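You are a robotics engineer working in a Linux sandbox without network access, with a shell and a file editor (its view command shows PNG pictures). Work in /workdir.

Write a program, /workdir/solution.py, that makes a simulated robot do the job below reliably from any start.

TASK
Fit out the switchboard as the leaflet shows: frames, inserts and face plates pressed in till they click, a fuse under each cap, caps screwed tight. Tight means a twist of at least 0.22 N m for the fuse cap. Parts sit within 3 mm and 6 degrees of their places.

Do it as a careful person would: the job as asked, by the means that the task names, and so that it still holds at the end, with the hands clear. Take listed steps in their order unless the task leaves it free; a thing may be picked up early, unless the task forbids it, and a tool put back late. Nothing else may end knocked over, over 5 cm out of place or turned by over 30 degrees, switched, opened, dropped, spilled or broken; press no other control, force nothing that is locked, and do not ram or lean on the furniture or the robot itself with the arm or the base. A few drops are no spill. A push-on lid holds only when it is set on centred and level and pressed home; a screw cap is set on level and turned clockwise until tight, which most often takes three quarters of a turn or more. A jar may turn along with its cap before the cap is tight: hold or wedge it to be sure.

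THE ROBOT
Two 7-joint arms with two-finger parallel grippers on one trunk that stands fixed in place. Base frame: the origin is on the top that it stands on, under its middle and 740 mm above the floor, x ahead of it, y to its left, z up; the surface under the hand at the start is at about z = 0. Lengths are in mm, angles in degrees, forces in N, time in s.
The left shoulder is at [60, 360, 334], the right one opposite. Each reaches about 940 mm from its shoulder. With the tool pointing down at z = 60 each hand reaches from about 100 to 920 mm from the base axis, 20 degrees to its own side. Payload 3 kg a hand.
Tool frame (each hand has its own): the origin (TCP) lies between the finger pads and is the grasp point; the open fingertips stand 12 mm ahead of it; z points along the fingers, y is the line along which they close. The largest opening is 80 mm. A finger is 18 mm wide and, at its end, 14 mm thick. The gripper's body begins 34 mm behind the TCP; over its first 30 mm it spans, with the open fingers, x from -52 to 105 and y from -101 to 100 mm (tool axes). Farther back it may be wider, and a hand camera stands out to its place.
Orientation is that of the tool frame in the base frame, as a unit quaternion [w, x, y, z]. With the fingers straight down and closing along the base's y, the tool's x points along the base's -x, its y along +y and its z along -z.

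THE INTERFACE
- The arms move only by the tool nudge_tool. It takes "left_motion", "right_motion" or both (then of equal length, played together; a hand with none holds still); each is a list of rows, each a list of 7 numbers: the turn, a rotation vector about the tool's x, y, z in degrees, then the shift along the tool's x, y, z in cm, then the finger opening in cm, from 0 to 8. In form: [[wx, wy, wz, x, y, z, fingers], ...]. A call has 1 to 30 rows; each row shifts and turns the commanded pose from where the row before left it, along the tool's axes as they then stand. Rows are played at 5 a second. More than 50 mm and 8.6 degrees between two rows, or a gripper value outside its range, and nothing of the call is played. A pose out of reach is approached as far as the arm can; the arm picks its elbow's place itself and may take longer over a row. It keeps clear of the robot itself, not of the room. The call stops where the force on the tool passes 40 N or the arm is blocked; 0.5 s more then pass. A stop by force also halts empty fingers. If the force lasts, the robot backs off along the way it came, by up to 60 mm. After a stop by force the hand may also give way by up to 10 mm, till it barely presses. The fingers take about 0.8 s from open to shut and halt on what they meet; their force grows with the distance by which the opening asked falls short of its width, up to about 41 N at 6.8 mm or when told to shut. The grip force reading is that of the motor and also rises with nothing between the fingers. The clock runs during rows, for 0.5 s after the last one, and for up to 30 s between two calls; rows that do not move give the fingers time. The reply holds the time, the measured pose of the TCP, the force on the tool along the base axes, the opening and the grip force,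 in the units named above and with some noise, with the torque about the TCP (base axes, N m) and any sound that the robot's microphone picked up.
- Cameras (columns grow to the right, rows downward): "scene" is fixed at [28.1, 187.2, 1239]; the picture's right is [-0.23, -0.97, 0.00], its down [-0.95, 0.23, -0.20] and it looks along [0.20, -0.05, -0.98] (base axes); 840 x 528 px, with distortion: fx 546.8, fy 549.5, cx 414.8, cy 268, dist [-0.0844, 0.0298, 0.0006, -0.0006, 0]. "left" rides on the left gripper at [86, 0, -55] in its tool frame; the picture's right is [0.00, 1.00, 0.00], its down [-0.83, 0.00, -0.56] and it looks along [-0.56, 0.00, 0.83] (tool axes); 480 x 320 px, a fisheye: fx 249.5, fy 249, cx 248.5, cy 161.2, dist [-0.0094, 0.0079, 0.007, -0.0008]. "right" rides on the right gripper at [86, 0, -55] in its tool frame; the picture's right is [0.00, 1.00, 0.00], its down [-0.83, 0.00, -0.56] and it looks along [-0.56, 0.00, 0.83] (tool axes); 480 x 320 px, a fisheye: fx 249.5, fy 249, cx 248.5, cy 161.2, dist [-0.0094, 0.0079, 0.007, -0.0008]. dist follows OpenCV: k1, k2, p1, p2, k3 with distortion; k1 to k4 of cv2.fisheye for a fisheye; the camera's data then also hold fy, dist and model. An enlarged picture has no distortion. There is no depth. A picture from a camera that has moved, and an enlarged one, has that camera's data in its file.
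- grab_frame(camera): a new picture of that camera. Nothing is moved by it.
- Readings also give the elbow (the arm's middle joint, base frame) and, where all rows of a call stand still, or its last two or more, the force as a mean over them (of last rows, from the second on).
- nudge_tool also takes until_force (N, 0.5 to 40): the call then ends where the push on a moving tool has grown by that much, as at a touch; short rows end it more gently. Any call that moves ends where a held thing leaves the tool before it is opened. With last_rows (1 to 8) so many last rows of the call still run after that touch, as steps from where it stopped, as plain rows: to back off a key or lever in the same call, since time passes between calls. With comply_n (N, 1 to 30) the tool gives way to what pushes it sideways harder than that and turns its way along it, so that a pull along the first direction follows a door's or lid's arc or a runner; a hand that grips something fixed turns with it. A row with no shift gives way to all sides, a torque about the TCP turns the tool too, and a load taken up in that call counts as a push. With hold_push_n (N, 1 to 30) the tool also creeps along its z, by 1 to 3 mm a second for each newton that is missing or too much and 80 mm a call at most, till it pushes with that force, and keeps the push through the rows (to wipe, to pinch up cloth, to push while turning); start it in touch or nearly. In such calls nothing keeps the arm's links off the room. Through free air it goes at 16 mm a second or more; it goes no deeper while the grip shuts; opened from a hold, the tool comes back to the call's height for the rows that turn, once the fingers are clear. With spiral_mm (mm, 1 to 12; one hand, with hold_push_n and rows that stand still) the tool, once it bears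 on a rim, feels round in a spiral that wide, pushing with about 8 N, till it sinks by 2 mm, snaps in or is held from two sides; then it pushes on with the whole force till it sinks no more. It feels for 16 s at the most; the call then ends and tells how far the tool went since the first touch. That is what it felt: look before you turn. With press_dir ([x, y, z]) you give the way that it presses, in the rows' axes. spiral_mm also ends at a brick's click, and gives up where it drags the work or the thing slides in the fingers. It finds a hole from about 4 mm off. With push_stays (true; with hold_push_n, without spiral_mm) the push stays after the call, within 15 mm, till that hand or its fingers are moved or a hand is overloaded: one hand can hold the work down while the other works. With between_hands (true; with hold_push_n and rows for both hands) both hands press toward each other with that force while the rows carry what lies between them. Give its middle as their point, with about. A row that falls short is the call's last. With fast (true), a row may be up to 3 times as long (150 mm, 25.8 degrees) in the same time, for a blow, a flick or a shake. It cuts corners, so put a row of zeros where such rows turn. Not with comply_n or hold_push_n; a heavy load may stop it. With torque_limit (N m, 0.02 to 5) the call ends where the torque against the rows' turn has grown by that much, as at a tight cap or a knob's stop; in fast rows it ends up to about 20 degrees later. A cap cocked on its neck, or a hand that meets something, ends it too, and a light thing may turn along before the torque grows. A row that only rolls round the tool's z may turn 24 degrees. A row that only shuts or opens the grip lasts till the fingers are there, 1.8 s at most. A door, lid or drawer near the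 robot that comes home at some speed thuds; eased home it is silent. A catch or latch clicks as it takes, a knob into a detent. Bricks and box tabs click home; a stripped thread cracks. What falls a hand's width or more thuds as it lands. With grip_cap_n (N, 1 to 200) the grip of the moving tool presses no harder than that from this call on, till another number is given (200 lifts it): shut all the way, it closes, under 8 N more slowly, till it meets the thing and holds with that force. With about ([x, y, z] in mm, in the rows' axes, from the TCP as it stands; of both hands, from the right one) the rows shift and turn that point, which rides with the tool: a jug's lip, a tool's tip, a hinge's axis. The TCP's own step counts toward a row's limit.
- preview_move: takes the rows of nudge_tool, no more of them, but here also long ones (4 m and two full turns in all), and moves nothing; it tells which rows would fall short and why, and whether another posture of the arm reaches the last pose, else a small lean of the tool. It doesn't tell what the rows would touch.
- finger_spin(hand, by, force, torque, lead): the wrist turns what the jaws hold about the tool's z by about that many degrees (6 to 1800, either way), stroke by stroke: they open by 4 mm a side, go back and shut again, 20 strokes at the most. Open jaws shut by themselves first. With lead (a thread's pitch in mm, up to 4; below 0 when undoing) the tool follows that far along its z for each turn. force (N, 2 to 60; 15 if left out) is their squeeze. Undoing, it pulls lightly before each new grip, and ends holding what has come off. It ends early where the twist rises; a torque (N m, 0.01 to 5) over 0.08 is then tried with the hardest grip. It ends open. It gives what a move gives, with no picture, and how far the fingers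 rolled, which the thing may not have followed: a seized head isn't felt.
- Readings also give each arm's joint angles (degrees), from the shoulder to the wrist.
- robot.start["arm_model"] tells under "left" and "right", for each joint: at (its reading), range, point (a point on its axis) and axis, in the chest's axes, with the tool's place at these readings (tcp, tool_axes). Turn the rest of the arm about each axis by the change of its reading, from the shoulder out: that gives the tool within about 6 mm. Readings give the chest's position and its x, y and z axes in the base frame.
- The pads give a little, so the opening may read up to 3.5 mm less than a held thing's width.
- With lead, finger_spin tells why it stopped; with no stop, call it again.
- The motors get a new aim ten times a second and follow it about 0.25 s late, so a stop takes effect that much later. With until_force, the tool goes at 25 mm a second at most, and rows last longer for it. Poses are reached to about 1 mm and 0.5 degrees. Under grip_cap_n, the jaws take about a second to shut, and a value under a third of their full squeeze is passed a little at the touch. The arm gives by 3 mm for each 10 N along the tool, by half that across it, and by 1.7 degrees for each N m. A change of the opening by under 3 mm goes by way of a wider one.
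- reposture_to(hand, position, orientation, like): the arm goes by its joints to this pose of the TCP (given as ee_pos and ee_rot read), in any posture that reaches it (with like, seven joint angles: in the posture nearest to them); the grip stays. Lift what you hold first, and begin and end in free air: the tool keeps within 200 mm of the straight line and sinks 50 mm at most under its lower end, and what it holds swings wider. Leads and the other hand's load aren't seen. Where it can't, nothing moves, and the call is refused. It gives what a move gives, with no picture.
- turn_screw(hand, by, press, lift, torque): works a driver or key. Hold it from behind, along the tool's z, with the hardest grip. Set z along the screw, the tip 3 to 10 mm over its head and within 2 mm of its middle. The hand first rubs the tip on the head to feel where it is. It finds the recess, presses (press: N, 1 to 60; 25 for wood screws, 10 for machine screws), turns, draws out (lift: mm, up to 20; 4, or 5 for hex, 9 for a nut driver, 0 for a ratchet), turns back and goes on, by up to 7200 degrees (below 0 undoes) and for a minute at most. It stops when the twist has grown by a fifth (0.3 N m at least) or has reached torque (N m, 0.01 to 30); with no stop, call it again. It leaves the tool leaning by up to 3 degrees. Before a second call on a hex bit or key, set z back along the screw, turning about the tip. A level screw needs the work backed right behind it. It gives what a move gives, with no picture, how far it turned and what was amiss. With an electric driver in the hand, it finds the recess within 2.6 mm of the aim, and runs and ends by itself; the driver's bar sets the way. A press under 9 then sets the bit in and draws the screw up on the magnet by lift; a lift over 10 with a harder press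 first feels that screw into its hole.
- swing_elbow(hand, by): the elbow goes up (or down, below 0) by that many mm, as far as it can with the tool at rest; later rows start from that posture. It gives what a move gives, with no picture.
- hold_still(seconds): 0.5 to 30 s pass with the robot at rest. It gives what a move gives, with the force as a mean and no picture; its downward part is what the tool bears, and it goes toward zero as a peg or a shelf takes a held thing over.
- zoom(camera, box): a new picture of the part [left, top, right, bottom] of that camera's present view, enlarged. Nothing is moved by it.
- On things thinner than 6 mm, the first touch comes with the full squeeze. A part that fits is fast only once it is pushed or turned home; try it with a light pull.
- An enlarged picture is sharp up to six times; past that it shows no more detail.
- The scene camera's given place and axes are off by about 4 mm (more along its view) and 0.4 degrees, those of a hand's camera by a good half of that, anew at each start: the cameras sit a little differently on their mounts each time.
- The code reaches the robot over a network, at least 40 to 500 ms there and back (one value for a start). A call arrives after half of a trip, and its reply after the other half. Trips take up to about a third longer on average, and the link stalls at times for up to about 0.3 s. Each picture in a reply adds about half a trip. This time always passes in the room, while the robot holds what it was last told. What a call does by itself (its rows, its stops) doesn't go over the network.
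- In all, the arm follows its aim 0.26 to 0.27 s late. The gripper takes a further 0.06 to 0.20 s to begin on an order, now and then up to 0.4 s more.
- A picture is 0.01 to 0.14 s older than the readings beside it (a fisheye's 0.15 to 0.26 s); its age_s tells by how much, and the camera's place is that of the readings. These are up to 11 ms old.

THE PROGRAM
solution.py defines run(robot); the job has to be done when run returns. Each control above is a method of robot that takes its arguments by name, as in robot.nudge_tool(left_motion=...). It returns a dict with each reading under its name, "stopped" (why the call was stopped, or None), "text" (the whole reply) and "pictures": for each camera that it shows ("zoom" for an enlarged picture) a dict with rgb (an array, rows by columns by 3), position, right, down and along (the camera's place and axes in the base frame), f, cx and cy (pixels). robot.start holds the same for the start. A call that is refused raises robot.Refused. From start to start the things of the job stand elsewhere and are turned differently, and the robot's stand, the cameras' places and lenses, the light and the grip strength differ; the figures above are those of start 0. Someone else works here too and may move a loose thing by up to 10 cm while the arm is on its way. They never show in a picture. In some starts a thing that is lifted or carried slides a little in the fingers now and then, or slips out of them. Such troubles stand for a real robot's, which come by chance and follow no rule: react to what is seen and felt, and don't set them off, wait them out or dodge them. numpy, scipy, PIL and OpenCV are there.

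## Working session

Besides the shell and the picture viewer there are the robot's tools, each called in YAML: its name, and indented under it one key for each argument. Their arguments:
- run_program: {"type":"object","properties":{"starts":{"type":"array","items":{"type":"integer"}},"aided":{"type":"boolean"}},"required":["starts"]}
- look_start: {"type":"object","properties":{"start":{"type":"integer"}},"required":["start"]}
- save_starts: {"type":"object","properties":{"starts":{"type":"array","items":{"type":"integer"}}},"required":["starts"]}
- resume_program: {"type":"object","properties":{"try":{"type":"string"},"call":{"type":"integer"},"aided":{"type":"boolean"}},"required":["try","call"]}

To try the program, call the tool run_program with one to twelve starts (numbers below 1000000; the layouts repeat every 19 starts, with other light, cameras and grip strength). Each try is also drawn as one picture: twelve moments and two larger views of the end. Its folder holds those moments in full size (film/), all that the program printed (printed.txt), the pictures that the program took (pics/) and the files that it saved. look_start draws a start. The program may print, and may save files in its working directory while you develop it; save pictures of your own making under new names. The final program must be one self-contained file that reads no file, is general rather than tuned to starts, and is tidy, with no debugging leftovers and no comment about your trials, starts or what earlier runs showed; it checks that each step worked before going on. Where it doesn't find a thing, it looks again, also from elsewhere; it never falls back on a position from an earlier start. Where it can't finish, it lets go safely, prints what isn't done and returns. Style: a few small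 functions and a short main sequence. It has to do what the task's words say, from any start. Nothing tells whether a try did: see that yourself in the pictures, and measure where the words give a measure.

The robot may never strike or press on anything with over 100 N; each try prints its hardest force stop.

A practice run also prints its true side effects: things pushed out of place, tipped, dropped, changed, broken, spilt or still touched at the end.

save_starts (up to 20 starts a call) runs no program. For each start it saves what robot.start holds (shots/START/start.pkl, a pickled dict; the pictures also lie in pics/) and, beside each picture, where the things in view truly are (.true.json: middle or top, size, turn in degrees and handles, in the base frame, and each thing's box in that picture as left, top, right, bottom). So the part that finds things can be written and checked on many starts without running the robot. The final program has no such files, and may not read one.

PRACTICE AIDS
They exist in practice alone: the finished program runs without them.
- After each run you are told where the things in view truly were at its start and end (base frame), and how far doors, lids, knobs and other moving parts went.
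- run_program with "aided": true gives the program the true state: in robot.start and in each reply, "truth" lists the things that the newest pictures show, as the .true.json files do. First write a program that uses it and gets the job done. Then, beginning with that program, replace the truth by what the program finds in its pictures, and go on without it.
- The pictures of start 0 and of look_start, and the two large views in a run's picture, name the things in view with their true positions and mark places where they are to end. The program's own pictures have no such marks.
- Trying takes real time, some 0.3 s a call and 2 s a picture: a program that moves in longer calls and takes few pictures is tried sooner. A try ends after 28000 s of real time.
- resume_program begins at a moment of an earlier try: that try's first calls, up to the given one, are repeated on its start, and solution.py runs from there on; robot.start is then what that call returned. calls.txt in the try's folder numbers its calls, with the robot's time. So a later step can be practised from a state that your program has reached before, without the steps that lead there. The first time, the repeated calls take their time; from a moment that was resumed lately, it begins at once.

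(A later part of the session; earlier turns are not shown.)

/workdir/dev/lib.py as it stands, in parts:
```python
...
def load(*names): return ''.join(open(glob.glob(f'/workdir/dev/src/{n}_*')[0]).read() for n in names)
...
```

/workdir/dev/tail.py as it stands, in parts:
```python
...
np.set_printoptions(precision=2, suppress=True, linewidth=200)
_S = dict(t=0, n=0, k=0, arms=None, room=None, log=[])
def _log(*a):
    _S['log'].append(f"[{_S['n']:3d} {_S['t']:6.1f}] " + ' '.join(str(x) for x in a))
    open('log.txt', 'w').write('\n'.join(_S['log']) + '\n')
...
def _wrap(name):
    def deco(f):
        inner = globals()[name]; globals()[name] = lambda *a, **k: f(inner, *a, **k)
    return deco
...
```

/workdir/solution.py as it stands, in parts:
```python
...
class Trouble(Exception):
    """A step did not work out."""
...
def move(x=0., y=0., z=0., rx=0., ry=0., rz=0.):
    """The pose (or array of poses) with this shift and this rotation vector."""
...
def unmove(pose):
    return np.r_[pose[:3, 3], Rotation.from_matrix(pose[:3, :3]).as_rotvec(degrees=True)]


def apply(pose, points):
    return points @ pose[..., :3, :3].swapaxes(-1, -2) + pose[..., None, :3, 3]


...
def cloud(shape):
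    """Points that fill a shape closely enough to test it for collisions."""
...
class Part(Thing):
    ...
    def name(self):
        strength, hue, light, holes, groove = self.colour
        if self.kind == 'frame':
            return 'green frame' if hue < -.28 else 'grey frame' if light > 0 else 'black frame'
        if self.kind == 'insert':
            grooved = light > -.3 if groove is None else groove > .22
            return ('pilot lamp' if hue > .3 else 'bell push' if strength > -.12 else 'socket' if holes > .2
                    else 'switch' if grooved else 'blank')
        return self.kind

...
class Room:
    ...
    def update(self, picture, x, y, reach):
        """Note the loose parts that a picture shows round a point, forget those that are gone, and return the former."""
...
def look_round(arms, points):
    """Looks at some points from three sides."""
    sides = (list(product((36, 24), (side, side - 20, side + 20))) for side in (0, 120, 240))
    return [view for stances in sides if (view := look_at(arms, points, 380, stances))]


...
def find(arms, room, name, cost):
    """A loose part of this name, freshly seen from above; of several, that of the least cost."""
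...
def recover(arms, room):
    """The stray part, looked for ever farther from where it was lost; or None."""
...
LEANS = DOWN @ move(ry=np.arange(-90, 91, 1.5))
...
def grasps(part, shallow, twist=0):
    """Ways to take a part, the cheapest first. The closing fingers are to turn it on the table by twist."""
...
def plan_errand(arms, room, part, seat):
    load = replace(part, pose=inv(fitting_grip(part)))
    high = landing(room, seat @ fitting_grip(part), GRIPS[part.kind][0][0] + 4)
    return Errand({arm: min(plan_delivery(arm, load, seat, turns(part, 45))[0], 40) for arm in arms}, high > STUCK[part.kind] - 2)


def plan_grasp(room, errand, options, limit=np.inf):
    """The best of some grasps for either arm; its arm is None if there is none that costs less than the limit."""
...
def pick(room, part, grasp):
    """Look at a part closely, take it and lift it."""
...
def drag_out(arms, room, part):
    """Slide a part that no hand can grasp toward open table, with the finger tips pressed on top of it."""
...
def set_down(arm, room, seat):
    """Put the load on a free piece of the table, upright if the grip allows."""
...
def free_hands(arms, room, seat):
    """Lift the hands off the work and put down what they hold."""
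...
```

resume_program:
  try: "041_start56"
  call: 146
  aided: true

```text
start 56: the program ran to its end; ended at 463 s after 79 calls; force stops 0; side effects: none; picture: runs/043_start56/film.png
truly, at the start (base frame, mm): cartridge fuse middle [219.0, 64.0, 18.0], turned -100.0 degrees; cartridge fuse middle [445.0, -233.0, 18.0], turned 5.0 degrees; black mounting frame middle [178.0, 251.0, 7.0], turned -168.0 degrees; socket insert middle [162.0, 123.0, 13.0], turned 21.0 degrees; socket insert middle [620.0, -40.0, 13.0], turned 69.0 degrees; socket insert middle [387.0, -120.0, 13.0], turned -137.0 degrees; face plate middle [95.0, 565.0, 5.0], turned 180.0 degrees; grey mounting frame middle [349.0, 700.0, 7.0], turned 136.0 degrees; switch insert middle [73.0, -106.0, 13.0], turned -93.0 degrees; pilot lamp middle [281.0, -112.0, 13.0], turned -147.0 degrees; switch insert middle [84.0, 57.0, 13.0], turned 154.0 degrees; face plate middle [485.0, 588.0, 5.0], turned 13.0 degrees; green mounting frame middle [354.0, 481.0, 7.0], turned 110.0 degrees; blank insert middle [307.0, -177.0, 13.0], turned -97.0 degrees; bell push middle [264.0, -60.0, 13.0], turned -4.0 degrees; blank insert middle [86.0, -34.0, 13.0], turned 29.0 degrees
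truly, at the end (base frame, mm): cartridge fuse middle [219.0, 64.0, 18.0], turned -100.0 degrees; cartridge fuse middle [445.0, -233.0, 18.0], turned 5.0 degrees; black mounting frame middle [340.0, 328.0, 51.0], turned -90.0 degrees; socket insert middle [162.0, 123.0, 13.0], turned 21.0 degrees; socket insert middle [620.0, -40.0, 13.0], turned 69.0 degrees; socket insert middle [387.0, -120.0, 13.0], turned -137.0 degrees; face plate middle [95.0, 565.0, 5.0], turned 180.0 degrees; grey mounting frame middle [340.0, 242.0, 51.0], turned -90.0 degrees; switch insert middle [73.0, -106.0, 13.0], turned -93.0 degrees; pilot lamp middle [281.0, -112.0, 13.0], turned -147.0 degrees; switch insert middle [84.0, 57.0, 13.0], turned 154.0 degrees; face plate middle [485.0, 588.0, 5.0], turned 13.0 degrees; green mounting frame middle [354.0, 481.0, 7.0], turned 110.0 degrees; blank insert middle [307.0, -177.0, 13.0], turned -97.0 degrees; bell push middle [264.0, -60.0, 13.0], turned -4.0 degrees; blank insert middle [86.0, -34.0, 13.0], turned 29.0 degrees
fitted 2 calls 225 sim 463.0 real 111 cpu 34 rss 494
```

```bash
cd /workdir; dev/log 043_start56 0 900 "look|colour|survey" | head -60
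```

```text
146 STEP grey frame (0, 0, 44) rss 98
155 RECOVER grey frame [434.7 279.7 106.3 0.3 -0.3 71.9]
165 rough 341 196 3 []
174 rough 435 280 3 [455. 271. 13.]
181 locate 455 271 (array([456., 271., 13.]), 'tilt 13') cpu 8 [('grey mou', [455.0, 272.0, 13.0], 13)]
181 recovered [454.5 270.7 6. 9.5 11.7 104.3] middle [456.08 271.11 12.8]
181 grasp left cost 22 w 28.3 34 STAGE z [0.03 0.01 -1.] hover 55 [17. 10. -4. 155. -2. 13. 30.] cpu 0.8
185 measure grey frame [-0.24 0.32 0. -0. -0. 0.1] sup 0.80
187 nudge_ l until_=5 [456.7, 271.1, 21.7] F [-0.8, 0.0, 0.3] w 34.3 
190 nudge_ l until_=20 [457.0, 271.8, 74.2] F [-1.2, -0.3, 0.7] w 27.1 
190 plan down cpu 2.2 [42. 52. 9. 76. -7. 64. -173.]
195 measure grey frame [1.62 -0.61 0. 0.02 -0.18 -0.12] sup 0.66
197 nudge_ l until_=4 [521.5, -160.3, 21.5] F [-0.6, -0.4, -1.1] w 27.1 
198 nudge_ l until_=3 [520.5, -159.8, 16.0] F [0.1, 0.0, 0.4] w 27.1 row 7: F changed by as much as was
200 set down [520.3 -160.3 0. 0. 0. -135.] 
202 found grey frame [521.3 -160.3 0. 0. 0. 45.4] score 0.67 [-0.33 -0.09 0.3 0.76 -0.04]
202 grasp right cost 7 w 28.3 34 ready z [-0. -0. -1.] hover 55 [20. 21. 3. 136. -3. 23. -110.] cpu 0.5
208 measure grey frame [-0.37 -0.3 -0. 0. -0. -0.18] sup 0.83
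210 nudge_ r until_=5 [521.3, -160.9, 15.2] F [1.1, 1.0, 0.4] w 34.2 
213 nudge_ r until_=20 [521.6, -161.2, 69.7] F [0.2, -0.4, 0.1] w 27.2 
217 measure grey frame [0.11 0.1 0. 0.02 -0.01 0.12] sup 0.67
217 seat [-0.92 -0.64 0.04 0.11 -0.01 0.41] level 58.3
219 nudge_ r until_=5 rel [0.2 0.3 9.4] F [0.8, -0.1, -0.6] w 27.2 
220 repost r rel [0.2 0.3 9.6] F [-0.1, 0.2, -0.1] w 27.2 
221 repost r rel [0. 0.2 4.3] F [0.6, -0.1, 0.4] w 27.2 
222 nudge_ r until_=8 rel [-0.1 0.3 0.1] F [-0.3, -0.1, 0.6] w 27.2 row 6: F changed by as much as was heard: snap
223 nudge_ r rel [-0.1 0.3 0.1] F [-0.5, 0.6, -0.2] w 35.3 
223 PRINT Stopped: enough. Not fitted: green frame, socket, socket, socket, switch, pilot lamp, switch, blank, bell push, blank, plate, plate, plate, fuse, fuse, cap, cap.
```

```bash
cd /workdir; for f in runs/0{39,40,41}_start*/log.txt; do grep -A14 "RECOVER plate" $f | grep -m3 "locate" | sed -E "s/ +/ /g; s|^|${f:5:11} |" | cut -c1-170; done; grep -n "plate" dev/src/g_looking.py dev/src/e_room.py | head; ls shots | head -30 | tr '\n' ' '
```

```text
039_start43 [472 904.1] locate 382 -34 (array([383., -34., 16.]), 'tilt 11') cpu 4 [('face pla', [383.0, -36.0, 16.0], 11), ('pilot la', [404.0, -23.0, 13.0], 0)]
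039_start45 [484 908.4] locate 457 -159 (array([ 458., -158., 23.]), 'tilt 18') cpu 4 [('cartridg', [430.0, -160.0, 19.0], 11), ('face pla', [458.0, -158.0, 23.0], 18)]
039_start49 [531 1263.3] locate 502 493 (array([501., 495., 5.]), 'tilt 0') cpu 4 [('face pla', [500.0, 495.0, 5.0], 0)]
040_start53 [769 1404.5] locate 400 -201 (array([ 399., -200., 5.]), 'tilt 0') cpu 9 []
040_start55 [534 905.5] locate 347 -26 (array([348., -25., 70.]), 'tilt 1') cpu 9 []
040_start55 [710 1224.7] locate 258 126 (array([259., 128., 6.]), 'tilt 0') cpu 12 []
040_start62 [622 1176.0] locate 434 728 (array([434., 729., 5.]), 'tilt 0') cpu 14 []
041_start66 [646 1206.1] locate 340 -243 (array([ 339., -243., 61.]), 'tilt 5') cpu 9 [('face pla', [339.0, -243.0, 60.0], 6), ('green mo', [340.0, -244.0, 51.0], 0), ('b
041_start68 [836 1626.0] locate 160 167 (array([161., 167., 5.]), 'tilt 1') cpu 8 [('face pla', [161.0, 167.0, 5.0], 0)]
041_start70 [937 1800.8] locate 439 119 (array([439., 121., 11.]), 'tilt 6') cpu 12 []
dev/src/e_room.py:10:    face = bounds(part.shape)[-1] * {'frame': (.85, .5, .8), 'plate': (.8, .5, 1)}.get(part.kind, (.5, .7, 1))
0 1 10 11 12 13 14 15 16 17 18 2 3 4 5 6 7 8 9 
```

```bash
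cd /workdir; cat > dev/flip.py <<'E'

# ---- dev only: parts are turned upside down or dragged first, to practise on them
def _upset(arms, room, name):
    global leaning, settled, grasps
    l0, s0 = leaning, settled
    F = move(z=10, rx=180)
    def l1(points, held):
        t, d = l0(points, held); return 180 - t, d
    def r1(load):
        t, d = l0(cloud(load.shape), load.pose); turn = LEANS[np.where(d > 0, -1, t).argmax()]
        points = apply(turn, load.points); held = move(*-points.mean(0)[:2], -points[:, 2].min()) @ turn @ load.pose
        return held, s0(replace(load, pose=held))
    r0 = resting
    part = find(arms, room, name, lambda p: p.failures)
    seat = room.board.pose @ move(0, 0, 44); errand = plan_errand(arms, room, part, seat)
    globals().update(leaning=l1, resting=r1)
    try:
        g = plan_grasp(room, errand, [g for g in grasps(part, False) if not g.ready])
        globals().update(leaning=l0)
        pick(room, part, g); set_down(g.arm, room, seat)
    finally: globals().update(leaning=l0, resting=r0)
    room.stray = part; part.failures += 1
    _log('UPSET', name, unmove(part.pose)); return part
@_wrap('do_step')
def _(f, arms, room, name, places):
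    if name == 'black frame':
        for k in range(2):
            with suppress(Trouble):
                room.views = look_round(arms, room.board.corners)
                _upset(arms, room, 'plate'); free_hands(arms, room, room.board.pose); recover(arms, room); room.stray = None
    if 'frame' in name:
        with suppress(Trouble): _upset(arms, room, name)
    elif name == 'socket':
        for n in ('socket', 'cap', 'plate')[len(room.fitted) - 3:][:1]:
            with suppress(Trouble):
                p = find(arms, room, n, lambda p: p.failures); drag_out(arms, room, p); free_hands(arms, room, room.board.pose); recover(arms, room); room.stray = None
        if len(room.fitted) == 5: raise Trouble('enough')
    f(arms, room, name, places)
E
cat dev/src/[a-i]_*.py dev/tail.py dev/flip.py > solution.py; python -c "import solution"
```

```text
(no output)
```

run_program:
  starts: [72,73,74]
  aided: true

```text
start 72: the program crashed; ended at 130 s after 66 calls; force stops 0; side effects: none; picture: runs/044_start72/film.png
truly, at the start (base frame, mm): cartridge fuse middle [260.0, -229.0, 18.0], turned -134.0 degrees; cartridge fuse middle [250.0, 250.0, 18.0], turned -103.0 degrees; black mounting frame middle [161.0, 474.0, 7.0], turned 105.0 degrees; socket insert middle [161.0, 56.0, 13.0], turned -144.0 degrees; socket insert middle [453.0, -276.0, 13.0], turned -56.0 degrees; socket insert middle [375.0, -132.0, 13.0], turned -80.0 degrees; face plate middle [487.0, 346.0, 5.0], turned -14.0 degrees; grey mounting frame middle [331.0, 542.0, 7.0], turned -69.0 degrees; switch insert middle [124.0, -80.0, 13.0], turned 55.0 degrees; pilot lamp middle [476.0, 151.0, 13.0], turned -106.0 degrees; switch insert middle [290.0, -145.0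, 13.0], turned 15.0 degrees; face plate middle [581.0, 493.0, 5.0], turned 55.0 degrees; green mounting frame middle [164.0, 223.0, 7.0], turned -25.0 degrees; blank insert middle [442.0, -141.0, 13.0], turned 145.0 degrees; bell push middle [280.0, -80.0, 13.0], turned 177.0 degrees; blank insert middle [507.0, 46.0, 13.0], turned -93.0 degrees
truly, at the end (base frame, mm): cartridge fuse middle [260.0, -229.0, 18.0], turned -134.0 degrees; cartridge fuse middle [250.0, 250.0, 18.0], turned -103.0 degrees; black mounting frame middle [161.0, 474.0, 7.0], turned 105.0 degrees; socket insert middle [161.0, 56.0, 13.0], turned -144.0 degrees; socket insert middle [453.0, -276.0, 13.0], turned -56.0 degrees; socket insert middle [375.0, -132.0, 13.0], turned -80.0 degrees; face plate middle [487.0, 346.0, 5.0], turned -14.0 degrees; grey mounting frame middle [331.0, 542.0, 7.0], turned -69.0 degrees; switch insert middle [124.0, -80.0, 13.0], turned 55.0 degrees; pilot lamp middle [476.0, 151.0, 13.0], turned -106.0 degrees; switch insert middle [290.0, -145.0, 13.0], turned 15.0 degrees; face plate middle [581.0, 493.0, 5.0], turned 55.0 degrees; green mounting frame middle [164.0, 223.0, 7.0], turned -25.0 degrees; blank insert middle [442.0, -141.0, 13.0], turned 145.0 degrees; bell push middle [280.0, -80.0, 13.0], turned 177.0 degrees; blank insert middle [507.0, 46.0, 13.0], turned -93.0 degrees
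Traceback (most recent call last):
  File "solution.py", line 1707, in <lambda>
    inner = globals()[name]; globals()[name] = lambda *a, **k: f(inner, *a, **k)
                                                               ~^^^^^^^^^^^^^^^^
  File "solution.py", line 1824, in _
    try: f(_Robot(robot))
         ~^^^^^^^^^^^^^^^
  File "solution.py", line 1668, in run
    do_step(arms, room, *steps[0])
    ~~~~~~~^^^^^^^^^^^^^^^^^^^^^^^
  File "solution.py", line 1707, in <lambda>
    inner = globals()[name]; globals()[name] = lambda *a, **k: f(inner, *a, **k)
                                                               ~^^^^^^^^^^^^^^^^
  File "solution.py", line 1856, in _
    _upset(arms, room, 'plate'); free_hands(arms, room, room.board.pose); recover(arms, room); room.stray = None
    ~~~~~~^^^^^^^^^^^^^^^^^^^^^
  File "solution.py", line 1846, in _upset
    pick(room, part, g); set_down(g.arm, room, seat)
    ~~~~^^^^^^^^^^^^^^^
  File "solution.py", line 1707, in <lambda>
    inner = globals()[name]; globals()[name] = lambda *a, **k: f(inner, *a, **k)
                                                               ~^^^^^^^^^^^^^^^^
  File "solution.py", line 1769, in _
    _log('  grasp', g.arm.side, 'cost %.0f' % g.cost, 'w', g.width, g.opening, 'ready' if g.ready else 'STAGE', 'z', g.tool[:3, 2], 'hover', g.hover, g.posture.round(), 'cpu %.1f' % (_time.process_time() - _S['cpu'])); return f(room, part, g)
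                                                                                                                                                                                                              ~~^^^^^^^
KeyError: 'cpu'

start 73: the program crashed; ended at 137 s after 66 calls; force stops 0; side effects: none; picture: runs/044_start73/film.png
truly, at the start (base frame, mm): cartridge fuse middle [266.0, -445.0, 18.0], turned -22.0 degrees; cartridge fuse middle [448.0, -129.0, 18.0], turned 66.0 degrees; black mounting frame middle [413.0, 336.0, 7.0], turned 122.0 degrees; socket insert middle [193.0, -284.0, 13.0], turned -157.0 degrees; socket insert middle [383.0, -753.0, 13.0], turned -50.0 degrees; socket insert middle [553.0, -708.0, 13.0], turned -137.0 degrees; face plate middle [464.0, 35.0, 5.0], turned -93.0 degrees; grey mounting frame middle [302.0, 112.0, 7.0], turned -170.0 degrees; switch insert middle [152.0, -649.0, 13.0], turned 12.0 degrees; pilot lamp middle [405.0, -548.0, 13.0], turned -99.0 degrees; switch insert middle [200.0, -422.0, 13.0], turned -172.0 degrees; face plate middle [426.0, 183.0, 5.0], turned -88.0 degrees; green mounting frame middle [152.0, 107.0, 7.0], turned -97.0 degrees; blank insert middle [500.0, -238.0, 13.0], turned -103.0 degrees; bell push middle [287.0, -677.0, 13.0], turned -86.0 degrees; blank insert middle [568.0, -545.0, 13.0], turned -136.0 degrees
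truly, at the end (base frame, mm): cartridge fuse middle [266.0, -445.0, 18.0], turned -22.0 degrees; cartridge fuse middle [448.0, -129.0, 18.0], turned 66.0 degrees; black mounting frame middle [413.0, 336.0, 7.0], turned 122.0 degrees; socket insert middle [193.0, -284.0, 13.0], turned -157.0 degrees; socket insert middle [383.0, -753.0, 13.0], turned -50.0 degrees; socket insert middle [553.0, -708.0, 13.0], turned -137.0 degrees; face plate middle [464.0, 35.0, 5.0], turned -93.0 degrees; grey mounting frame middle [302.0, 112.0, 7.0], turned -170.0 degrees; switch insert middle [152.0, -649.0, 13.0], turned 12.0 degrees; pilot lamp middle [405.0, -548.0, 13.0], turned -99.0 degrees; face plate middle [426.0, 183.0, 5.0], turned -88.0 degrees; green mounting frame middle [152.0, 107.0, 7.0], turned -97.0 degrees; blank insert middle [500.0, -238.0, 13.0], turned -103.0 degrees; bell push middle [287.0, -677.0, 13.0], turned -86.0 degrees; blank insert middle [568.0, -545.0, 13.0], turned -136.0 degrees; face plate middle [644.0, 175.0, 5.0], turned 73.0 degrees
Traceback (most recent call last):
  File "solution.py", line 1707, in <lambda>
    inner = globals()[name]; globals()[name] = lambda *a, **k: f(inner, *a, **k)
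                                                               ~^^^^^^^^^^^^^^^^
  File "solution.py", line 1824, in _
    try: f(_Robot(robot))
         ~^^^^^^^^^^^^^^^
  File "solution.py", line 1668, in run
    do_step(arms, room, *steps[0])
    ~~~~~~~^^^^^^^^^^^^^^^^^^^^^^^
  File "solution.py", line 1707, in <lambda>
    inner = globals()[name]; globals()[name] = lambda *a, **k: f(inner, *a, **k)
                                                               ~^^^^^^^^^^^^^^^^
  File "solution.py", line 1856, in _
    _upset(arms, room, 'plate'); free_hands(arms, room, room.board.pose); recover(arms, room); room.stray = None
    ~~~~~~^^^^^^^^^^^^^^^^^^^^^
  File "solution.py", line 1846, in _upset
    pick(room, part, g); set_down(g.arm, room, seat)
    ~~~~^^^^^^^^^^^^^^^
  File "solution.py", line 1707, in <lambda>
    inner = globals()[name]; globals()[name] = lambda *a, **k: f(inner, *a, **k)
                                                               ~^^^^^^^^^^^^^^^^
  File "solution.py", line 1769, in _
    _log('  grasp', g.arm.side, 'cost %.0f' % g.cost, 'w', g.width, g.opening, 'ready' if g.ready else 'STAGE', 'z', g.tool[:3, 2], 'hover', g.hover, g.posture.round(), 'cpu %.1f' % (_time.process_time() - _S['cpu'])); return f(room, part, g)
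                                                                                                                                                                                                              ~~^^^^^^^
KeyError: 'cpu'

start 74: the program crashed; ended at 146 s after 66 calls; force stops 0; side effects: none; picture: runs/044_start74/film.png
truly, at the start (base frame, mm): cartridge fuse middle [302.0, -441.0, 18.0], turned -96.0 degrees; cartridge fuse middle [157.0, -215.0, 18.0], turned -123.0 degrees; black mounting frame middle [158.0, 163.0, 7.0], turned -80.0 degrees; socket insert middle [211.0, 15.0, 13.0], turned 151.0 degrees; socket insert middle [325.0, -359.0, 13.0], turned -110.0 degrees; socket insert middle [182.0, -447.0, 13.0], turned 170.0 degrees; face plate middle [489.0, -96.0, 5.0], turned 15.0 degrees; grey mounting frame middle [310.0, 364.0, 7.0], turned -64.0 degrees; switch insert middle [571.0, -366.0, 13.0], turned 16.0 degrees; pilot lamp middle [248.0, -444.0, 13.0], turned -115.0 degrees; switch insert middle [336.0, -512.0, 13.0], turned 119.0 degrees; face plate middle [371.0, 191.0, 5.0], turned -108.0 degrees; green mounting frame middle [151.0, -146.0, 7.0], turned 90.0 degrees; blank insert middle [372.0, -433.0, 13.0], turned 121.0 degrees; bell push middle [174.0, -551.0, 13.0], turned 86.0 degrees; blank insert middle [373.0, -585.0, 13.0], turned -33.0 degrees
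truly, at the end (base frame, mm): cartridge fuse middle [302.0, -441.0, 18.0], turned -96.0 degrees; cartridge fuse middle [157.0, -215.0, 18.0], turned -123.0 degrees; black mounting frame middle [158.0, 163.0, 7.0], turned -80.0 degrees; socket insert middle [211.0, 15.0, 13.0], turned 151.0 degrees; socket insert middle [325.0, -359.0, 13.0], turned -110.0 degrees; socket insert middle [182.0, -447.0, 13.0], turned 170.0 degrees; face plate middle [489.0, -96.0, 5.0], turned 15.0 degrees; grey mounting frame middle [310.0, 364.0, 7.0], turned -64.0 degrees; switch insert middle [571.0, -366.0, 13.0], turned 16.0 degrees; pilot lamp middle [248.0, -444.0, 13.0], turned -115.0 degrees; switch insert middle [336.0, -512.0, 13.0], turned 119.0 degrees; face plate middle [371.0, 191.0, 5.0], turned -108.0 degrees; green mounting frame middle [151.0, -146.0, 7.0], turned 90.0 degrees; blank insert middle [372.0, -433.0, 13.0], turned 121.0 degrees; blank insert middle [373.0, -585.0, 13.0], turned -33.0 degrees; face plate middle [458.0, 364.0, 5.0], turned -6.0 degrees
Traceback (most recent call last):
  File "solution.py", line 1707, in <lambda>
    inner = globals()[name]; globals()[name] = lambda *a, **k: f(inner, *a, **k)
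                                                               ~^^^^^^^^^^^^^^^^
  File "solution.py", line 1824, in _
    try: f(_Robot(robot))
         ~^^^^^^^^^^^^^^^
  File "solution.py", line 1668, in run
    do_step(arms, room, *steps[0])
    ~~~~~~~^^^^^^^^^^^^^^^^^^^^^^^
  File "solution.py", line 1707, in <lambda>
    inner = globals()[name]; globals()[name] = lambda *a, **k: f(inner, *a, **k)
                                                               ~^^^^^^^^^^^^^^^^
  File "solution.py", line 1856, in _
    _upset(arms, room, 'plate'); free_hands(arms, room, room.board.pose); recover(arms, room); room.stray = None
    ~~~~~~^^^^^^^^^^^^^^^^^^^^^
  File "solution.py", line 1846, in _upset
    pick(room, part, g); set_down(g.arm, room, seat)
    ~~~~^^^^^^^^^^^^^^^
  File "solution.py", line 1707, in <lambda>
    inner = globals()[name]; globals()[name] = lambda *a, **k: f(inner, *a, **k)
                                                               ~^^^^^^^^^^^^^^^^
  File "solution.py", line 1769, in _
    _log('  grasp', g.arm.side, 'cost %.0f' % g.cost, 'w', g.width, g.opening, 'ready' if g.ready else 'STAGE', 'z', g.tool[:3, 2], 'hover', g.hover, g.posture.round(), 'cpu %.1f' % (_time.process_time() - _S['cpu'])); return f(room, part, g)
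                                                                                                                                                                                                              ~~^^^^^^^
KeyError: 'cpu'
```

```bash
cd /workdir; for s in 72 73 74; do echo == $s; dev/log 044_start$s 0 2000 "look|colour|survey|nudge|repost|measure|seat|rough|calib|RECOVER|recovered|found|plan down" | cut -c1-170; done
```

```text
== 72
66 Traceback (most recent call last):
 File "solution.py", line 1824, in _
 try: f(_Robot(robot))
 ~^^^^^^^^^^^^^^^
 File "solution.py", line 1668, in run
 do_step(arms, room, *steps[0])
 ~~~~~~~^^^^^^^^^^^^^^^^^^^^^^^
 File "solution.py", line 1707, in <lambda>
 ~^^^^^^^^^^^^^^^^
 File "solution.py", line 1856, in _
 _upset(arms, room, 'plate'); free_hands(arms, room, room.board.pose); recover(arms, room); room.stray = None
 ~~~~~~^^^^^^^^^^^^^^^^^^^^^
 File "solution.py", line 1846, in _upset
 ~~~~^^^^^^^^^^^^^^^
 File "solution.py", line 1707, in <lambda>
 ~^^^^^^^^^^^^^^^^
 File "solution.py", line 1769, in _
 ~~^^^^^^^
KeyError: 'cpu'

== 73
66 Traceback (most recent call last):
 File "solution.py", line 1824, in _
 try: f(_Robot(robot))
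 ~^^^^^^^^^^^^^^^
 File "solution.py", line 1668, in run
 do_step(arms, room, *steps[0])
 ~~~~~~~^^^^^^^^^^^^^^^^^^^^^^^
 File "solution.py", line 1707, in <lambda>
 ~^^^^^^^^^^^^^^^^
 File "solution.py", line 1856, in _
 _upset(arms, room, 'plate'); free_hands(arms, room, room.board.pose); recover(arms, room); room.stray = None
 ~~~~~~^^^^^^^^^^^^^^^^^^^^^
 File "solution.py", line 1846, in _upset
 ~~~~^^^^^^^^^^^^^^^
 File "solution.py", line 1707, in <lambda>
 ~^^^^^^^^^^^^^^^^
 File "solution.py", line 1769, in _
 ~~^^^^^^^
KeyError: 'cpu'

== 74
66 Traceback (most recent call last):
 File "solution.py", line 1824, in _
 try: f(_Robot(robot))
 ~^^^^^^^^^^^^^^^
 File "solution.py", line 1668, in run
 do_step(arms, room, *steps[0])
 ~~~~~~~^^^^^^^^^^^^^^^^^^^^^^^
 File "solution.py", line 1707, in <lambda>
 ~^^^^^^^^^^^^^^^^
 File "solution.py", line 1856, in _
 _upset(arms, room, 'plate'); free_hands(arms, room, room.board.pose); recover(arms, room); room.stray = None
 ~~~~~~^^^^^^^^^^^^^^^^^^^^^
 File "solution.py", line 1846, in _upset
 ~~~~^^^^^^^^^^^^^^^
 File "solution.py", line 1707, in <lambda>
 ~^^^^^^^^^^^^^^^^
 File "solution.py", line 1769, in _
 ~~^^^^^^^
KeyError: 'cpu'
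```

```bash
cd /workdir; sed -i 's/_S = dict(t=0, n=0,/_S = dict(cpu=0, t=0, n=0,/' dev/tail.py; cat dev/src/[a-i]_*.py dev/tail.py dev/flip.py > solution.py; python -c "import solution"
```

```text
(no output)
```

run_program:
  starts: [72,73,74]
  aided: true

```text
start 72: the program ran to its end; ended at 1563 s after 842 calls; force stops 1, the hardest at 43 N; side effects: none; picture: runs/045_start72/film.png
truly, at the start (base frame, mm): cartridge fuse middle [260.0, -229.0, 18.0], turned -134.0 degrees; cartridge fuse middle [250.0, 250.0, 18.0], turned -103.0 degrees; black mounting frame middle [161.0, 474.0, 7.0], turned 105.0 degrees; socket insert middle [161.0, 56.0, 13.0], turned -144.0 degrees; socket insert middle [453.0, -276.0, 13.0], turned -56.0 degrees; socket insert middle [375.0, -132.0, 13.0], turned -80.0 degrees; face plate middle [487.0, 346.0, 5.0], turned -14.0 degrees; grey mounting frame middle [331.0, 542.0, 7.0], turned -69.0 degrees; switch insert middle [124.0, -80.0, 13.0], turned 55.0 degrees; pilot lamp middle [476.0, 151.0, 13.0], turned -106.0 degrees; switch insert middle [290.0, -145.0, 13.0], turned 15.0 degrees; face plate middle [581.0, 493.0, 5.0], turned 55.0 degrees; green mounting frame middle [164.0, 223.0, 7.0], turned -25.0 degrees; blank insert middle [442.0, -141.0, 13.0], turned 145.0 degrees; bell push middle [280.0, -80.0, 13.0], turned 177.0 degrees; blank insert middle [507.0, 46.0, 13.0], turned -93.0 degrees
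truly, at the end (base frame, mm): cartridge fuse middle [260.0, -229.0, 18.0], turned -134.0 degrees; cartridge fuse middle [250.0, 250.0, 18.0], turned -103.0 degrees; black mounting frame middle [380.0, 308.0, 59.0], turned 55.0 degrees; socket insert middle [161.0, 56.0, 13.0], turned -144.0 degrees; socket insert middle [453.0, -276.0, 13.0], turned -56.0 degrees; socket insert middle [375.0, -132.0, 13.0], turned -80.0 degrees; face plate middle [501.0, 329.0, 5.0], turned -40.0 degrees; grey mounting frame middle [580.0, -404.0, 7.0], turned 0.0 degrees; switch insert middle [124.0, -80.0, 13.0], turned 55.0 degrees; pilot lamp middle [476.0, 151.0, 13.0], turned -106.0 degrees; switch insert middle [290.0, -145.0, 13.0], turned 15.0 degrees; face plate middle [581.0, 493.0, 5.0], turned 55.0 degrees; green mounting frame middle [164.0, 223.0, 7.0], turned -25.0 degrees; blank insert middle [442.0, -141.0, 13.0], turned 145.0 degrees; bell push middle [290.0, -80.0, 13.0], turned 180.0 degrees; blank insert middle [507.0, 46.0, 13.0], turned -93.0 degrees
fitted 1 calls 842 sim 1562.5 real 1140 cpu 321 rss 423

start 73: the program ran to its end; ended at 1341 s after 640 calls; force stops 6, the hardest at 44 N; side effects: none; picture: runs/045_start73/film.png
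truly, at the start (base frame, mm): cartridge fuse middle [266.0, -445.0, 18.0], turned -22.0 degrees; cartridge fuse middle [448.0, -129.0, 18.0], turned 66.0 degrees; black mounting frame middle [413.0, 336.0, 7.0], turned 122.0 degrees; socket insert middle [193.0, -284.0, 13.0], turned -157.0 degrees; socket insert middle [383.0, -753.0, 13.0], turned -50.0 degrees; socket insert middle [553.0, -708.0, 13.0], turned -137.0 degrees; face plate middle [464.0, 35.0, 5.0], turned -93.0 degrees; grey mounting frame middle [302.0, 112.0, 7.0], turned -170.0 degrees; switch insert middle [152.0, -649.0, 13.0], turned 12.0 degrees; pilot lamp middle [405.0, -548.0, 13.0], turned -99.0 degrees; switch insert middle [200.0, -422.0, 13.0], turned -172.0 degrees; face plate middle [426.0, 183.0, 5.0], turned -88.0 degrees; green mounting frame middle [152.0, 107.0, 7.0], turned -97.0 degrees; blank insert middle [500.0, -238.0, 13.0], turned -103.0 degrees; bell push middle [287.0, -677.0, 13.0], turned -86.0 degrees; blank insert middle [568.0, -545.0, 13.0], turned -136.0 degrees
truly, at the end (base frame, mm): cartridge fuse middle [266.0, -445.0, 18.0], turned -22.0 degrees; cartridge fuse middle [448.0, -129.0, 18.0], turned 66.0 degrees; black mounting frame middle [340.0, -72.0, 51.0], turned -90.0 degrees; socket insert middle [364.0, -72.0, 52.0], turned 90.0 degrees; socket insert middle [383.0, -753.0, 13.0], turned -50.0 degrees; socket insert middle [340.0, -72.0, 52.0], turned -90.0 degrees; face plate middle [441.0, 26.0, 5.0], turned 45.0 degrees; grey mounting frame middle [352.0, -143.0, 59.0], turned 91.0 degrees; switch insert middle [152.0, -649.0, 13.0], turned 12.0 degrees; pilot lamp middle [405.0, -548.0, 13.0], turned -99.0 degrees; face plate middle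 [375.0, 222.0, 5.0], turned -89.0 degrees; green mounting frame middle [437.0, -222.0, 32.0], turned -82.0 degrees; blank insert middle [500.0, -238.0, 13.0], turned -103.0 degrees; bell push middle [287.0, -677.0, 13.0], turned -86.0 degrees; blank insert middle [568.0, -545.0, 13.0], turned -136.0 degrees; face plate middle [570.0, 324.0, 5.0], turned -45.0 degrees
fitted 5 calls 640 sim 1341.4 real 953 cpu 324 rss 423

start 74: the program ran to its end; ended at 2366 s after 1317 calls; force stops 0; side effects: none; picture: runs/045_start74/film.png
truly, at the start (base frame, mm): cartridge fuse middle [302.0, -441.0, 18.0], turned -96.0 degrees; cartridge fuse middle [157.0, -215.0, 18.0], turned -123.0 degrees; black mounting frame middle [158.0, 163.0, 7.0], turned -80.0 degrees; socket insert middle [211.0, 15.0, 13.0], turned 151.0 degrees; socket insert middle [325.0, -359.0, 13.0], turned -110.0 degrees; socket insert middle [182.0, -447.0, 13.0], turned 170.0 degrees; face plate middle [489.0, -96.0, 5.0], turned 15.0 degrees; grey mounting frame middle [310.0, 364.0, 7.0], turned -64.0 degrees; switch insert middle [571.0, -366.0, 13.0], turned 16.0 degrees; pilot lamp middle [248.0, -444.0, 13.0], turned -115.0 degrees; switch insert middle [336.0, -512.0, 13.0], turned 119.0 degrees; face plate middle [371.0, 191.0, 5.0], turned -108.0 degrees; green mounting frame middle [151.0, -146.0, 7.0], turned 90.0 degrees; blank insert middle [372.0, -433.0, 13.0], turned 121.0 degrees; bell push middle [174.0, -551.0, 13.0], turned 86.0 degrees; blank insert middle [373.0, -585.0, 13.0], turned -33.0 degrees
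truly, at the end (base frame, mm): cartridge fuse middle [302.0, -441.0, 18.0], turned -96.0 degrees; cartridge fuse middle [157.0, -215.0, 18.0], turned -123.0 degrees; black mounting frame middle [359.0, 28.0, 43.0], turned -93.0 degrees; socket insert middle [220.0, 165.0, 13.0], turned -90.0 degrees; socket insert middle [348.0, -354.0, 11.0], turned -100.0 degrees; socket insert middle [310.0, 165.0, 13.0], turned -45.0 degrees; face plate middle [489.0, -96.0, 5.0], turned 15.0 degrees; grey mounting frame middle [352.0, -60.0, 43.0], turned -89.0 degrees; switch insert middle [571.0, -366.0, 13.0], turned 16.0 degrees; pilot lamp middle [248.0, -444.0, 13.0], turned -115.0 degrees; switch insert middle [336.0, -512.0, 13.0], turned 119.0 degrees; face plate middle [521.0, 183.0, 5.0], turned 179.0 degrees; green mounting frame middle [340.0, -144.0, 51.0], turned -90.0 degrees; blank insert middle [372.0, -433.0, 13.0], turned 121.0 degrees; blank insert middle [373.0, -585.0, 13.0], turned -33.0 degrees; face plate middle [565.0, 330.0, 5.0], turned -45.0 degrees
fitted 3 calls 1312 sim 2365.5 real 1558 cpu 320 rss 425
```

```bash
cd /workdir; for s in 72 73 74; do echo == $s; dev/log 045_start$s 0 2000 "look|colour|survey|nudge|repost|measure|seat|rough|calib|RECOVER|recovered|found|plan down|^ " | cut -c1-150 | head -60; done
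```

```text
== 72
68 grasp left cost 35 w 74 80 STAGE z [0.41 0.29 -0.87] hover 55 [-13. 34. -11. 130. 6. -13. 8.] cpu 40.4
86 set down [275.9 -75. 9. -0. -180. -0.] UNSURE
86 UPSET plate [275.89 -75. 9. -0. -180. -0.]
104 locate 296 -75 (array([296., -75., 3.]), 'tilt 179') cpu 11 [('bell pus', [290.0, -80.0, 13.0], 0)]
114 grasp left cost 42 w 14 20 STAGE z [-0.12 -0.48 -0.87] hover 55 [-24. 15. 15. 145. 38. 40. -148.] cpu 69.8
134 set down [463. 432. 9. 68.9 166.3 -0.] UNSURE
134 UPSET plate [462.97 432.03 9. 68.88 166.3 -0.]
154 locate 501 329 (array([501., 328., 4.]), 'tilt 180') cpu 9 [('face pla', [501.0, 329.0, 5.0], 180)]
159 grasp left cost 42 w 56 68 STAGE z [-0.59 -0.15 -0.79] hover 55 [-15. 0. -18. 168. -15. 48. -5.] cpu 94.4
176 set down [211.7 465. 14. -180. -0. 0.] UNSURE
176 UPSET black frame [211.68 465. 14. -180. -0. 0.]
176 STEP black frame (0, 86, 44) rss 423
198 locate 259 463 (array([258., 464., 7.]), 'tilt 179') cpu 9 [('black mo', [259.0, 466.0, 7.0], 180)]
198 grasp left cost 76 w 56 62 STAGE z [-0.5 -0.02 -0.87] hover 55 [-28. -2. 4. 169. -16. 42. -190.] cpu 3.6
217 set down [190. -15. 14. 127.3 127.3 -0.] UNSURE
235 locate 188 -15 (array([189., -15., 7.]), 'tilt 180') cpu 28 [('black mo', [190.0, -14.0, 7.0], 180)]
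235 grasp left cost 43 w 56 62 STAGE z [0.01 0.5 -0.87] hover 55 [65. 22. 10. 131. -14. 57. -185.] cpu 0.5
253 set down [375.9 -249.1 0. -0. -0. -135.] UNSURE
272 locate 377 -251 (array([379., -251., 7.]), 'tilt 0') cpu 9 [('black mo', [379.0, -251.0, 7.0], 0)]
272 grasp right cost 9 w 28.3 34 ready z [-0.01 -0. -1.] hover 55 [16. 5. 2. 166. -1. 10. -116.] cpu 0.5
296 grasp left cost 37 w 56 62 STAGE z [-0.46 -0.19 -0.87] hover 55 [-23. 16. -8. 140. -3. 53. -186.] cpu 4.3
317 set down [302. 465. 14. -180. 0. 0.] UNSURE
317 UPSET grey frame [302.03 465. 14. -180. 0. 0.]
317 STEP grey frame (0, 0, 44) rss 423
338 locate 329 463 (array([328., 463., 7.]), 'tilt 180') cpu 9 [('grey mou', [329.0, 465.0, 7.0], 180)]
338 grasp left cost 73 w 56 68 STAGE z [0.39 0.01 -0.92] hover 55 [-16. -2. -3. 170. 145. 12. -162.] cpu 1.5
360 set down [345.9 -249.1 0. -0. 0. 45.] UNSURE
379 locate 350 -245 (array([351., -245., 8.]), 'tilt 0') cpu 10 [('grey mou', [351.0, -244.0, 7.0], 0)]
379 grasp right cost 10 w 28.3 34 ready z [-0. 0.01 -1.] hover 55 [47. 2. -23. 170. 9. 8. -121.] cpu 0.9
396 PRINT something is in the way of the right hand; trying again
406 set down [580. -285. 0. -0. 0. -135.] 
408 grasp right cost 2 w 28.3 34 ready z [0. 0. -1.] hover 55 [12. 24. -3. 132. 3. 25. 50.] cpu 0.4
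422 PRINT something is in the way of the right hand; trying again
430 set down [580. -345. 0. 0. -0. -0.] 
432 grasp right cost 3 w 28.3 34 ready z [0. -0. -1.] hover 55 [8. 23. -6. 133. 5. 24. 88.] cpu 0.5
446 PRINT something is in the way of the right hand; trying again
455 set down [550. -315. 0. 0. 0. 90.] 
457 grasp right cost 2 w 28.3 34 ready z [0. 0. -1.] hover 55 [8. 20. -2. 138. 2. 22. 4.] cpu 0.4
471 PRINT something is in the way of the right hand; trying again
480 set down [580. -285. 0. 0. 0. 0.] 
482 grasp right cost 3 w 28.3 34 ready z [0. -0. -1.] hover 55 [12. 23. -4. 132. 4. 25. 96.] cpu 0.5
496 PRINT something is in the way of the right hand; trying again
505 set down [580. -345. 0. 0. 0. 90.] 
507 grasp right cost 2 w 28.3 34 ready z [0. 0. -1.] hover 55 [3. 23. -1. 133. 1. 24. 1.] cpu 0.3
521 PRINT something is in the way of the right hand; trying again
531 set down [580. -105. 0. 0. 0. 180.] 
534 grasp right cost 2 w 28.3 34 ready z [-0. 0. -1.] hover 55 [23. 30. 3. 120. -3. 30. -62.] cpu 0.5
551 PRINT something is in the way of the right hand; trying again
560 set down [580. -285. 0. -0. 0. -135.] 
562 grasp right cost 2 w 28.3 34 ready z [0. 0. -1.] hover 55 [11. 24. -2. 132. 2. 25. 52.] cpu 0.6
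576 PRINT something is in the way of the right hand; trying again
584 set down [580. -345. 0. 0. 0. -0.] 
586 grasp right cost 3 w 28.3 34 ready z [0. -0. -1.] hover 55 [8. 23. -5. 133. 5. 24. 88.] cpu 0.4
600 PRINT something is in the way of the right hand; trying again
610 set down [580. -105. 0. 0. 0. 180.] 
613 grasp right cost 2 w 28.3 34 ready z [-0. 0. -1.] hover 55 [23. 30. 3. 121. -3. 30. -62.] cpu 0.4
629 PRINT something is in the way of the right hand; trying again
638 set down [580. -285. 0. -0. -0. 45.] 
640 grasp right cost 3 w 28.3 34 ready z [-0. -0. -1.] hover 55 [7. 24. 1. 132. -1. 25. -126.] cpu 0.3
654 PRINT something is in the way of the right hand; trying again
== 73
65 grasp left cost 37 w 74 80 STAGE z [0.48 -0.14 -0.87] hover 55 [18. 31. 0. 136. 3. -17. -2.] cpu 40.0
84 set down [582.9 337.9 9. -68.9 166.3 0.] UNSURE
84 UPSET plate [582.91 337.91 9. -68.88 166.3 0.]
102 locate 570 323 (array([570., 323., 6.]), 'tilt 180') cpu 10 []
113 grasp right cost 41 w 74 80 STAGE z [0.38 -0.02 -0.92] hover 55 [87. 33. -37. 134. -3. 7. 63.] cpu 68.6
129 set down [463.1 1.9 9. 166.3 -68.9 0.] UNSURE
129 UPSET plate [463.11 1.89 9. 166.3 -68.88 0.]
145 locate 440 24 (array([441., 25., 5.]), 'tilt 180') cpu 8 [('face pla', [441.0, 26.0, 5.0], 180)]
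147 grasp right cost 38 w 56 68 STAGE z [0.42 0.26 -0.87] hover 55 [78. 48. -15. 96. -30. 14. 66.] cpu 90.9
167 set down [334.4 340.6 14. -68.9 -166.3 0.] UNSURE
167 UPSET black frame [334.37 340.63 14. -68.88 -166.3 0.]
167 STEP black frame (0, 86, 44) rss 419
195 locate 354 319 (array([353., 319., 8.]), 'tilt 180') cpu 9 [('black mo', [354.0, 319.0, 7.0], 180)]
195 grasp right cost 39 w 56 62 STAGE z [-0.28 0.26 -0.93] hover 55 [42. 52. 22. 86. 8. 41. -88.] cpu 0.8
211 set down [258.3 245. 0. -0. -0. 180.] UNSURE
228 locate 262 246 (array([263., 246., 7.]), 'tilt 0') cpu 10 [('black mo', [263.0, 246.0, 7.0], 0)]
228 grasp right cost 3 w 28.3 34 ready z [-0. -0.01 -1.] hover 55 [68. 37. 4. 106. -4. 37. -18.] cpu 0.7
248 grasp right cost 37 w 56 68 STAGE z [0.09 -0.49 -0.87] hover 55 [55. 41. 17. 99. -26. 72. -194.] cpu 4.8
267 set down [274.4 59.4 14. -166.3 -68.9 0.] UNSURE
267 UPSET grey frame [274.37 59.37 14. -166.3 -68.88 0.]
267 STEP grey frame (0, 0, 44) rss 419
297 locate 293 80 (array([295., 80., 8.]), 'tilt 179') cpu 9 [('grey mou', [295.0, 80.0, 7.0], 180)]
297 grasp right cost 41 w 56 62 STAGE z [-0.27 -0.26 -0.92] hover 55 [48. 33. 11. 110. -1. 58. -167.] cpu 0.6
315 set down [255.9 40.9 0. 0. 0. 45.] UNSURE
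331 locate 264 49 (array([265., 49., 7.]), 'tilt 1') cpu 8 [('grey mou', [265.0, 49.0, 7.0], 0)]
331 grasp right cost 5 w 28.3 34 ready z [-0. 0.01 -1.] hover 55 [54. 16. 8. 145. -6. 18. -68.] cpu 0.8
365 grasp left cost 36 w 56 68 STAGE z [-0.5 0.06 -0.87] hover 55 [34. 5. 20. 160. 31. 41. -161.] cpu 9.1
385 set down [190. -93. 14. 127.3 -127.3 0.] UNSURE
385 UPSET green frame [190. -92.97 14. 127.28 -127.28 0.]
385 STEP green frame (0, -86, 44) rss 419
416 locate 191 -66 (array([190., -65., 8.]), 'tilt 180') cpu 12 [('green mo', [191.0, -65.0, 7.0], 180)]
416 grasp right cost 39 w 56 62 STAGE z [0.01 -0.5 -0.86] hover 55 [66. 15. 7. 142. -14. 52. -186.] cpu 1.9
433 set down [225.6 40.6 0. 0. -0. 45.] UNSURE
449 locate 233 44 (array([233., 44., 8.]), 'tilt 1') cpu 10 [('green mo', [234.0, 44.0, 7.0], 0)]
449 grasp left cost 8 w 28.3 34 ready z [-0. 0.01 -1.] hover 55 [54. 7. 6. 162. -4. 12. 16.] cpu 0.9
472 DRAG socket [553.4 -707.6 12.5]
482 dragged to [622.8 -698.46 12.5]
497 locate 577 -703 (array([576., -702., 13.]), 'tilt 0') cpu 7 [('socket i', [577.0, -702.0, 13.0], 0)]
497 STEP socket (24.5, 86, 39) rss 419
506 grasp left cost 27 w 23.3 35 STAGE z [0. -0. -1.] hover 55 [54. 41. 24. 102. -24. 42. -66.] cpu 6.3
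522 set down [160. -145. 0. -0. 0. 0.] 
528 grasp left cost 8 w 45 57 ready z [-0. -0. -1.] hover 55 [56. 23. 21. 134. -18. 26. -90.] cpu 0.4
551 touch socket 0.1 clicked
555 DRAG cap [336. -493. 15.]
562 dragged to [293.39 -548.53 15.]
577 locate 328 -499 (array([328., -499., 15.]), 'tilt 0') cpu 15 []
577 STEP socket (0, 86, 39) rss 419
587 grasp right cost 3 w 45 57 ready z [0. 0. -1.] hover 55 [-28. 33. -6. 111. 5. 35. 2.] cpu 0.1
609 touch socket 0.2 clicked
612 DRAG plate [426. 183. 4.5]
620 dragged to [370.47 225.61 4.5]
636 locate 374 222 (array([375., 222., 5.]), 'tilt 0') cpu 6 [('face pla', [375.0, 222.0, 5.0], 0)]
636 PRINT Stopped: enough. Not fitted: socket, switch, pilot lamp, switch, blank, bell push, blank, plate, plate, plate, fuse, fuse, cap, cap.
== 74
66 grasp left cost 35 w 74 80 STAGE z [-0.05 -0.5 -0.87] hover 55 [-22. 15. 10. 145. 44. 39. -148.] cpu 42.0
82 set down [582.9 347.9 9. -68.9 166.3 0.] UNSURE
82 UPSET plate [582.91 347.91 9. -68.88 166.3 0.]
100 locate 565 330 (array([565., 330., 5.]), 'tilt 179') cpu 11 []
112 grasp left cost 33 w 74 80 STAGE z [-0.47 0.16 -0.87] hover 55 [21. 18. 5. 137. 3. 55. -174.] cpu 69.3
130 set down [520. 160.9 9. -127.3 127.3 0.] UNSURE
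130 UPSET plate [520. 160.89 9. -127.28 127.28 0.]
150 locate 522 182 (array([522., 182., 5.]), 'tilt 179') cpu 8 [('face pla', [521.0, 183.0, 5.0], 180)]
155 grasp right cost 36 w 56 68 STAGE z [-0.49 -0.09 -0.87] hover 55 [41. 36. 28. 114. 11. 51. -131.] cpu 92.9
174 set down [184.4 129.4 14. -166.3 -68.9 0.] UNSURE
174 UPSET black frame [184.37 129.37 14. -166.3 -68.88 0.]
174 STEP black frame (0, 86, 44) rss 425
194 locate 203 149 (array([205., 149., 7.]), 'tilt 178') cpu 8 [('black mo', [205.0, 150.0, 7.0], 180)]
194 grasp right cost 38 w 56 62 STAGE z [-0.32 -0.38 -0.87] hover 55 [57. 40. 14. 100. 1. 70. -156.] cpu 0.5
209 PRINT the right arm fell short of a pose; trying again
219 set down [375.8 189.2 0. -0. 0. 135.] UNSURE
239 locate 382 182 (array([384., 182., 7.]), 'tilt 0') cpu 10 [('black mo', [384.0, 182.0, 7.0], 0)]
239 grasp right cost 3 w 28.3 34 ready z [0. -0. -1.] hover 55 [58. 36. 1. 108. -2. 36. 13.] cpu 0.5
261 grasp left cost 37 w 56 68 STAGE z [-0.45 -0.22 -0.87] hover 55 [-7. 7. -1. 155. 12. 47. -173.] cpu 4.1
284 set down [392. 225. 14. 180. -0. -0.] UNSURE
284 UPSET grey frame [392.03 225. 14. 180. -0. -0.]
284 STEP grey frame (0, 0, 44) rss 425
312 locate 415 220 (array([414., 221., 7.]), 'tilt 180') cpu 9 [('grey mou', [413.0, 221.0, 7.0], 180)]
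312 grasp left cost 38 w 56 68 STAGE z [-0.5 0.05 -0.87] hover 55 [10. 22. 8. 130. 4. 57. -170.] cpu 0.9
330 set down [405.6 170.6 0. -0. 0. 45.] UNSURE
345 locate 407 171 (array([407., 171., 7.]), 'tilt 0') cpu 8 [('grey mou', [407.0, 172.0, 7.0], 0)]
345 grasp left cost 2 w 28.3 34 ready z [-0. -0.01 -1.] hover 55 [26. 10. 2. 156. 0. 14. -17.] cpu 0.6
366 grasp left cost 42 w 56 68 STAGE z [-0.71 -0.01 -0.71] hover 55 [36. 36. 31. 120. 29. 53. 43.] cpu 7.9
369 STEP green frame (0, -86, 44) rss 425
381 grasp left cost 8 w 28.3 34 ready z [-0. -0. -1.] hover 55 [22. 27. 52. 144. -51. 28. -140.] cpu 0.5
406 DRAG socket [325.4 -359.6 12.5]
414 dragged to [394.8 -350.46 12.5]
433 locate 347 -356 (array([348., -354., 11.]), 'tilt 83') cpu 5 [('socket i', [348.0, -354.0, 11.0], 83)]
433 STEP socket (24.5, 86, 39) rss 425
443 grasp left cost 4 w 45 57 ready z [0. -0. -1.] hover 55 [58. 6. 8. 160. -3. 15. -52.] cpu 0.3
478 PRINT the socket does not go in; trying again
488 set down [490. 45. 0. 0. 0. -135.] 
493 grasp right cost 36 w 23.3 35 STAGE z [-0.6 0.1 -0.79] hover 27.5 [-45. 4. 18. 170. -17. 43. -0.] cpu 12.3
509 set down [460. -705. 0. 0. -0. 90.] 
511 grasp right cost 3 w 45 57 ready z [0. -0. -1.] hover 55 [-32. 23. -8. 131. 7. 26. 44.] cpu 0.2
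545 PRINT the socket does not go in; trying again
555 set down [220. 135. 0. 0. 0. 0.] 
557 grasp right cost 2 w 45 57 ready z [-0. 0. -1.] hover 55 [41. 30. 2. 118. -2. 32. -0.] cpu 0.3
590 PRINT the socket does not go in; trying again
599 set down [160. 165. 0. 0. -0. -180.] 
602 grasp right cost 3 w 45 57 ready z [0. -0. -1.] hover 55 [62. 22. 9. 133. -8. 26. -102.] cpu 0.2
636 PRINT the socket does not go in; trying again
644 set down [280. 135. 0. -0. -0. -90.] 
646 grasp right cost 2 w 45 57 ready z [-0. 0. -1.] hover 55 [59. 24. 6. 129. -6. 27. -20.] cpu 0.2
679 PRINT the socket does not go in; trying again
688 set down [250. 165. 0. 0. -0. 45.] 
690 grasp right cost 5 w 45 57 ready z [0. -0. -1.] hover 55 [69. 23. 9. 130. -8. 27. -95.] cpu 0.3
724 PRINT the socket does not go in; trying again
732 set down [190. 135. 0. 0. 0. 45.] 
734 grasp right cost 3 w 45 57 ready z [0. -0. -1.] hover 55 [63. 26. 7. 125. -6. 29. -150.] cpu 0.3
767 PRINT the socket does not go in; trying again
776 set down [280. 135. 0. -0. 0. 135.] 
778 grasp right cost 3 w 45 57 ready z [-0. 0. -1.] hover 55 [68. 21. 6. 135. -5. 25. 34.] cpu 0.2
811 PRINT the socket does not go in; trying again
819 set down [160. 165. 0. -0. 0. 45.] 
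```

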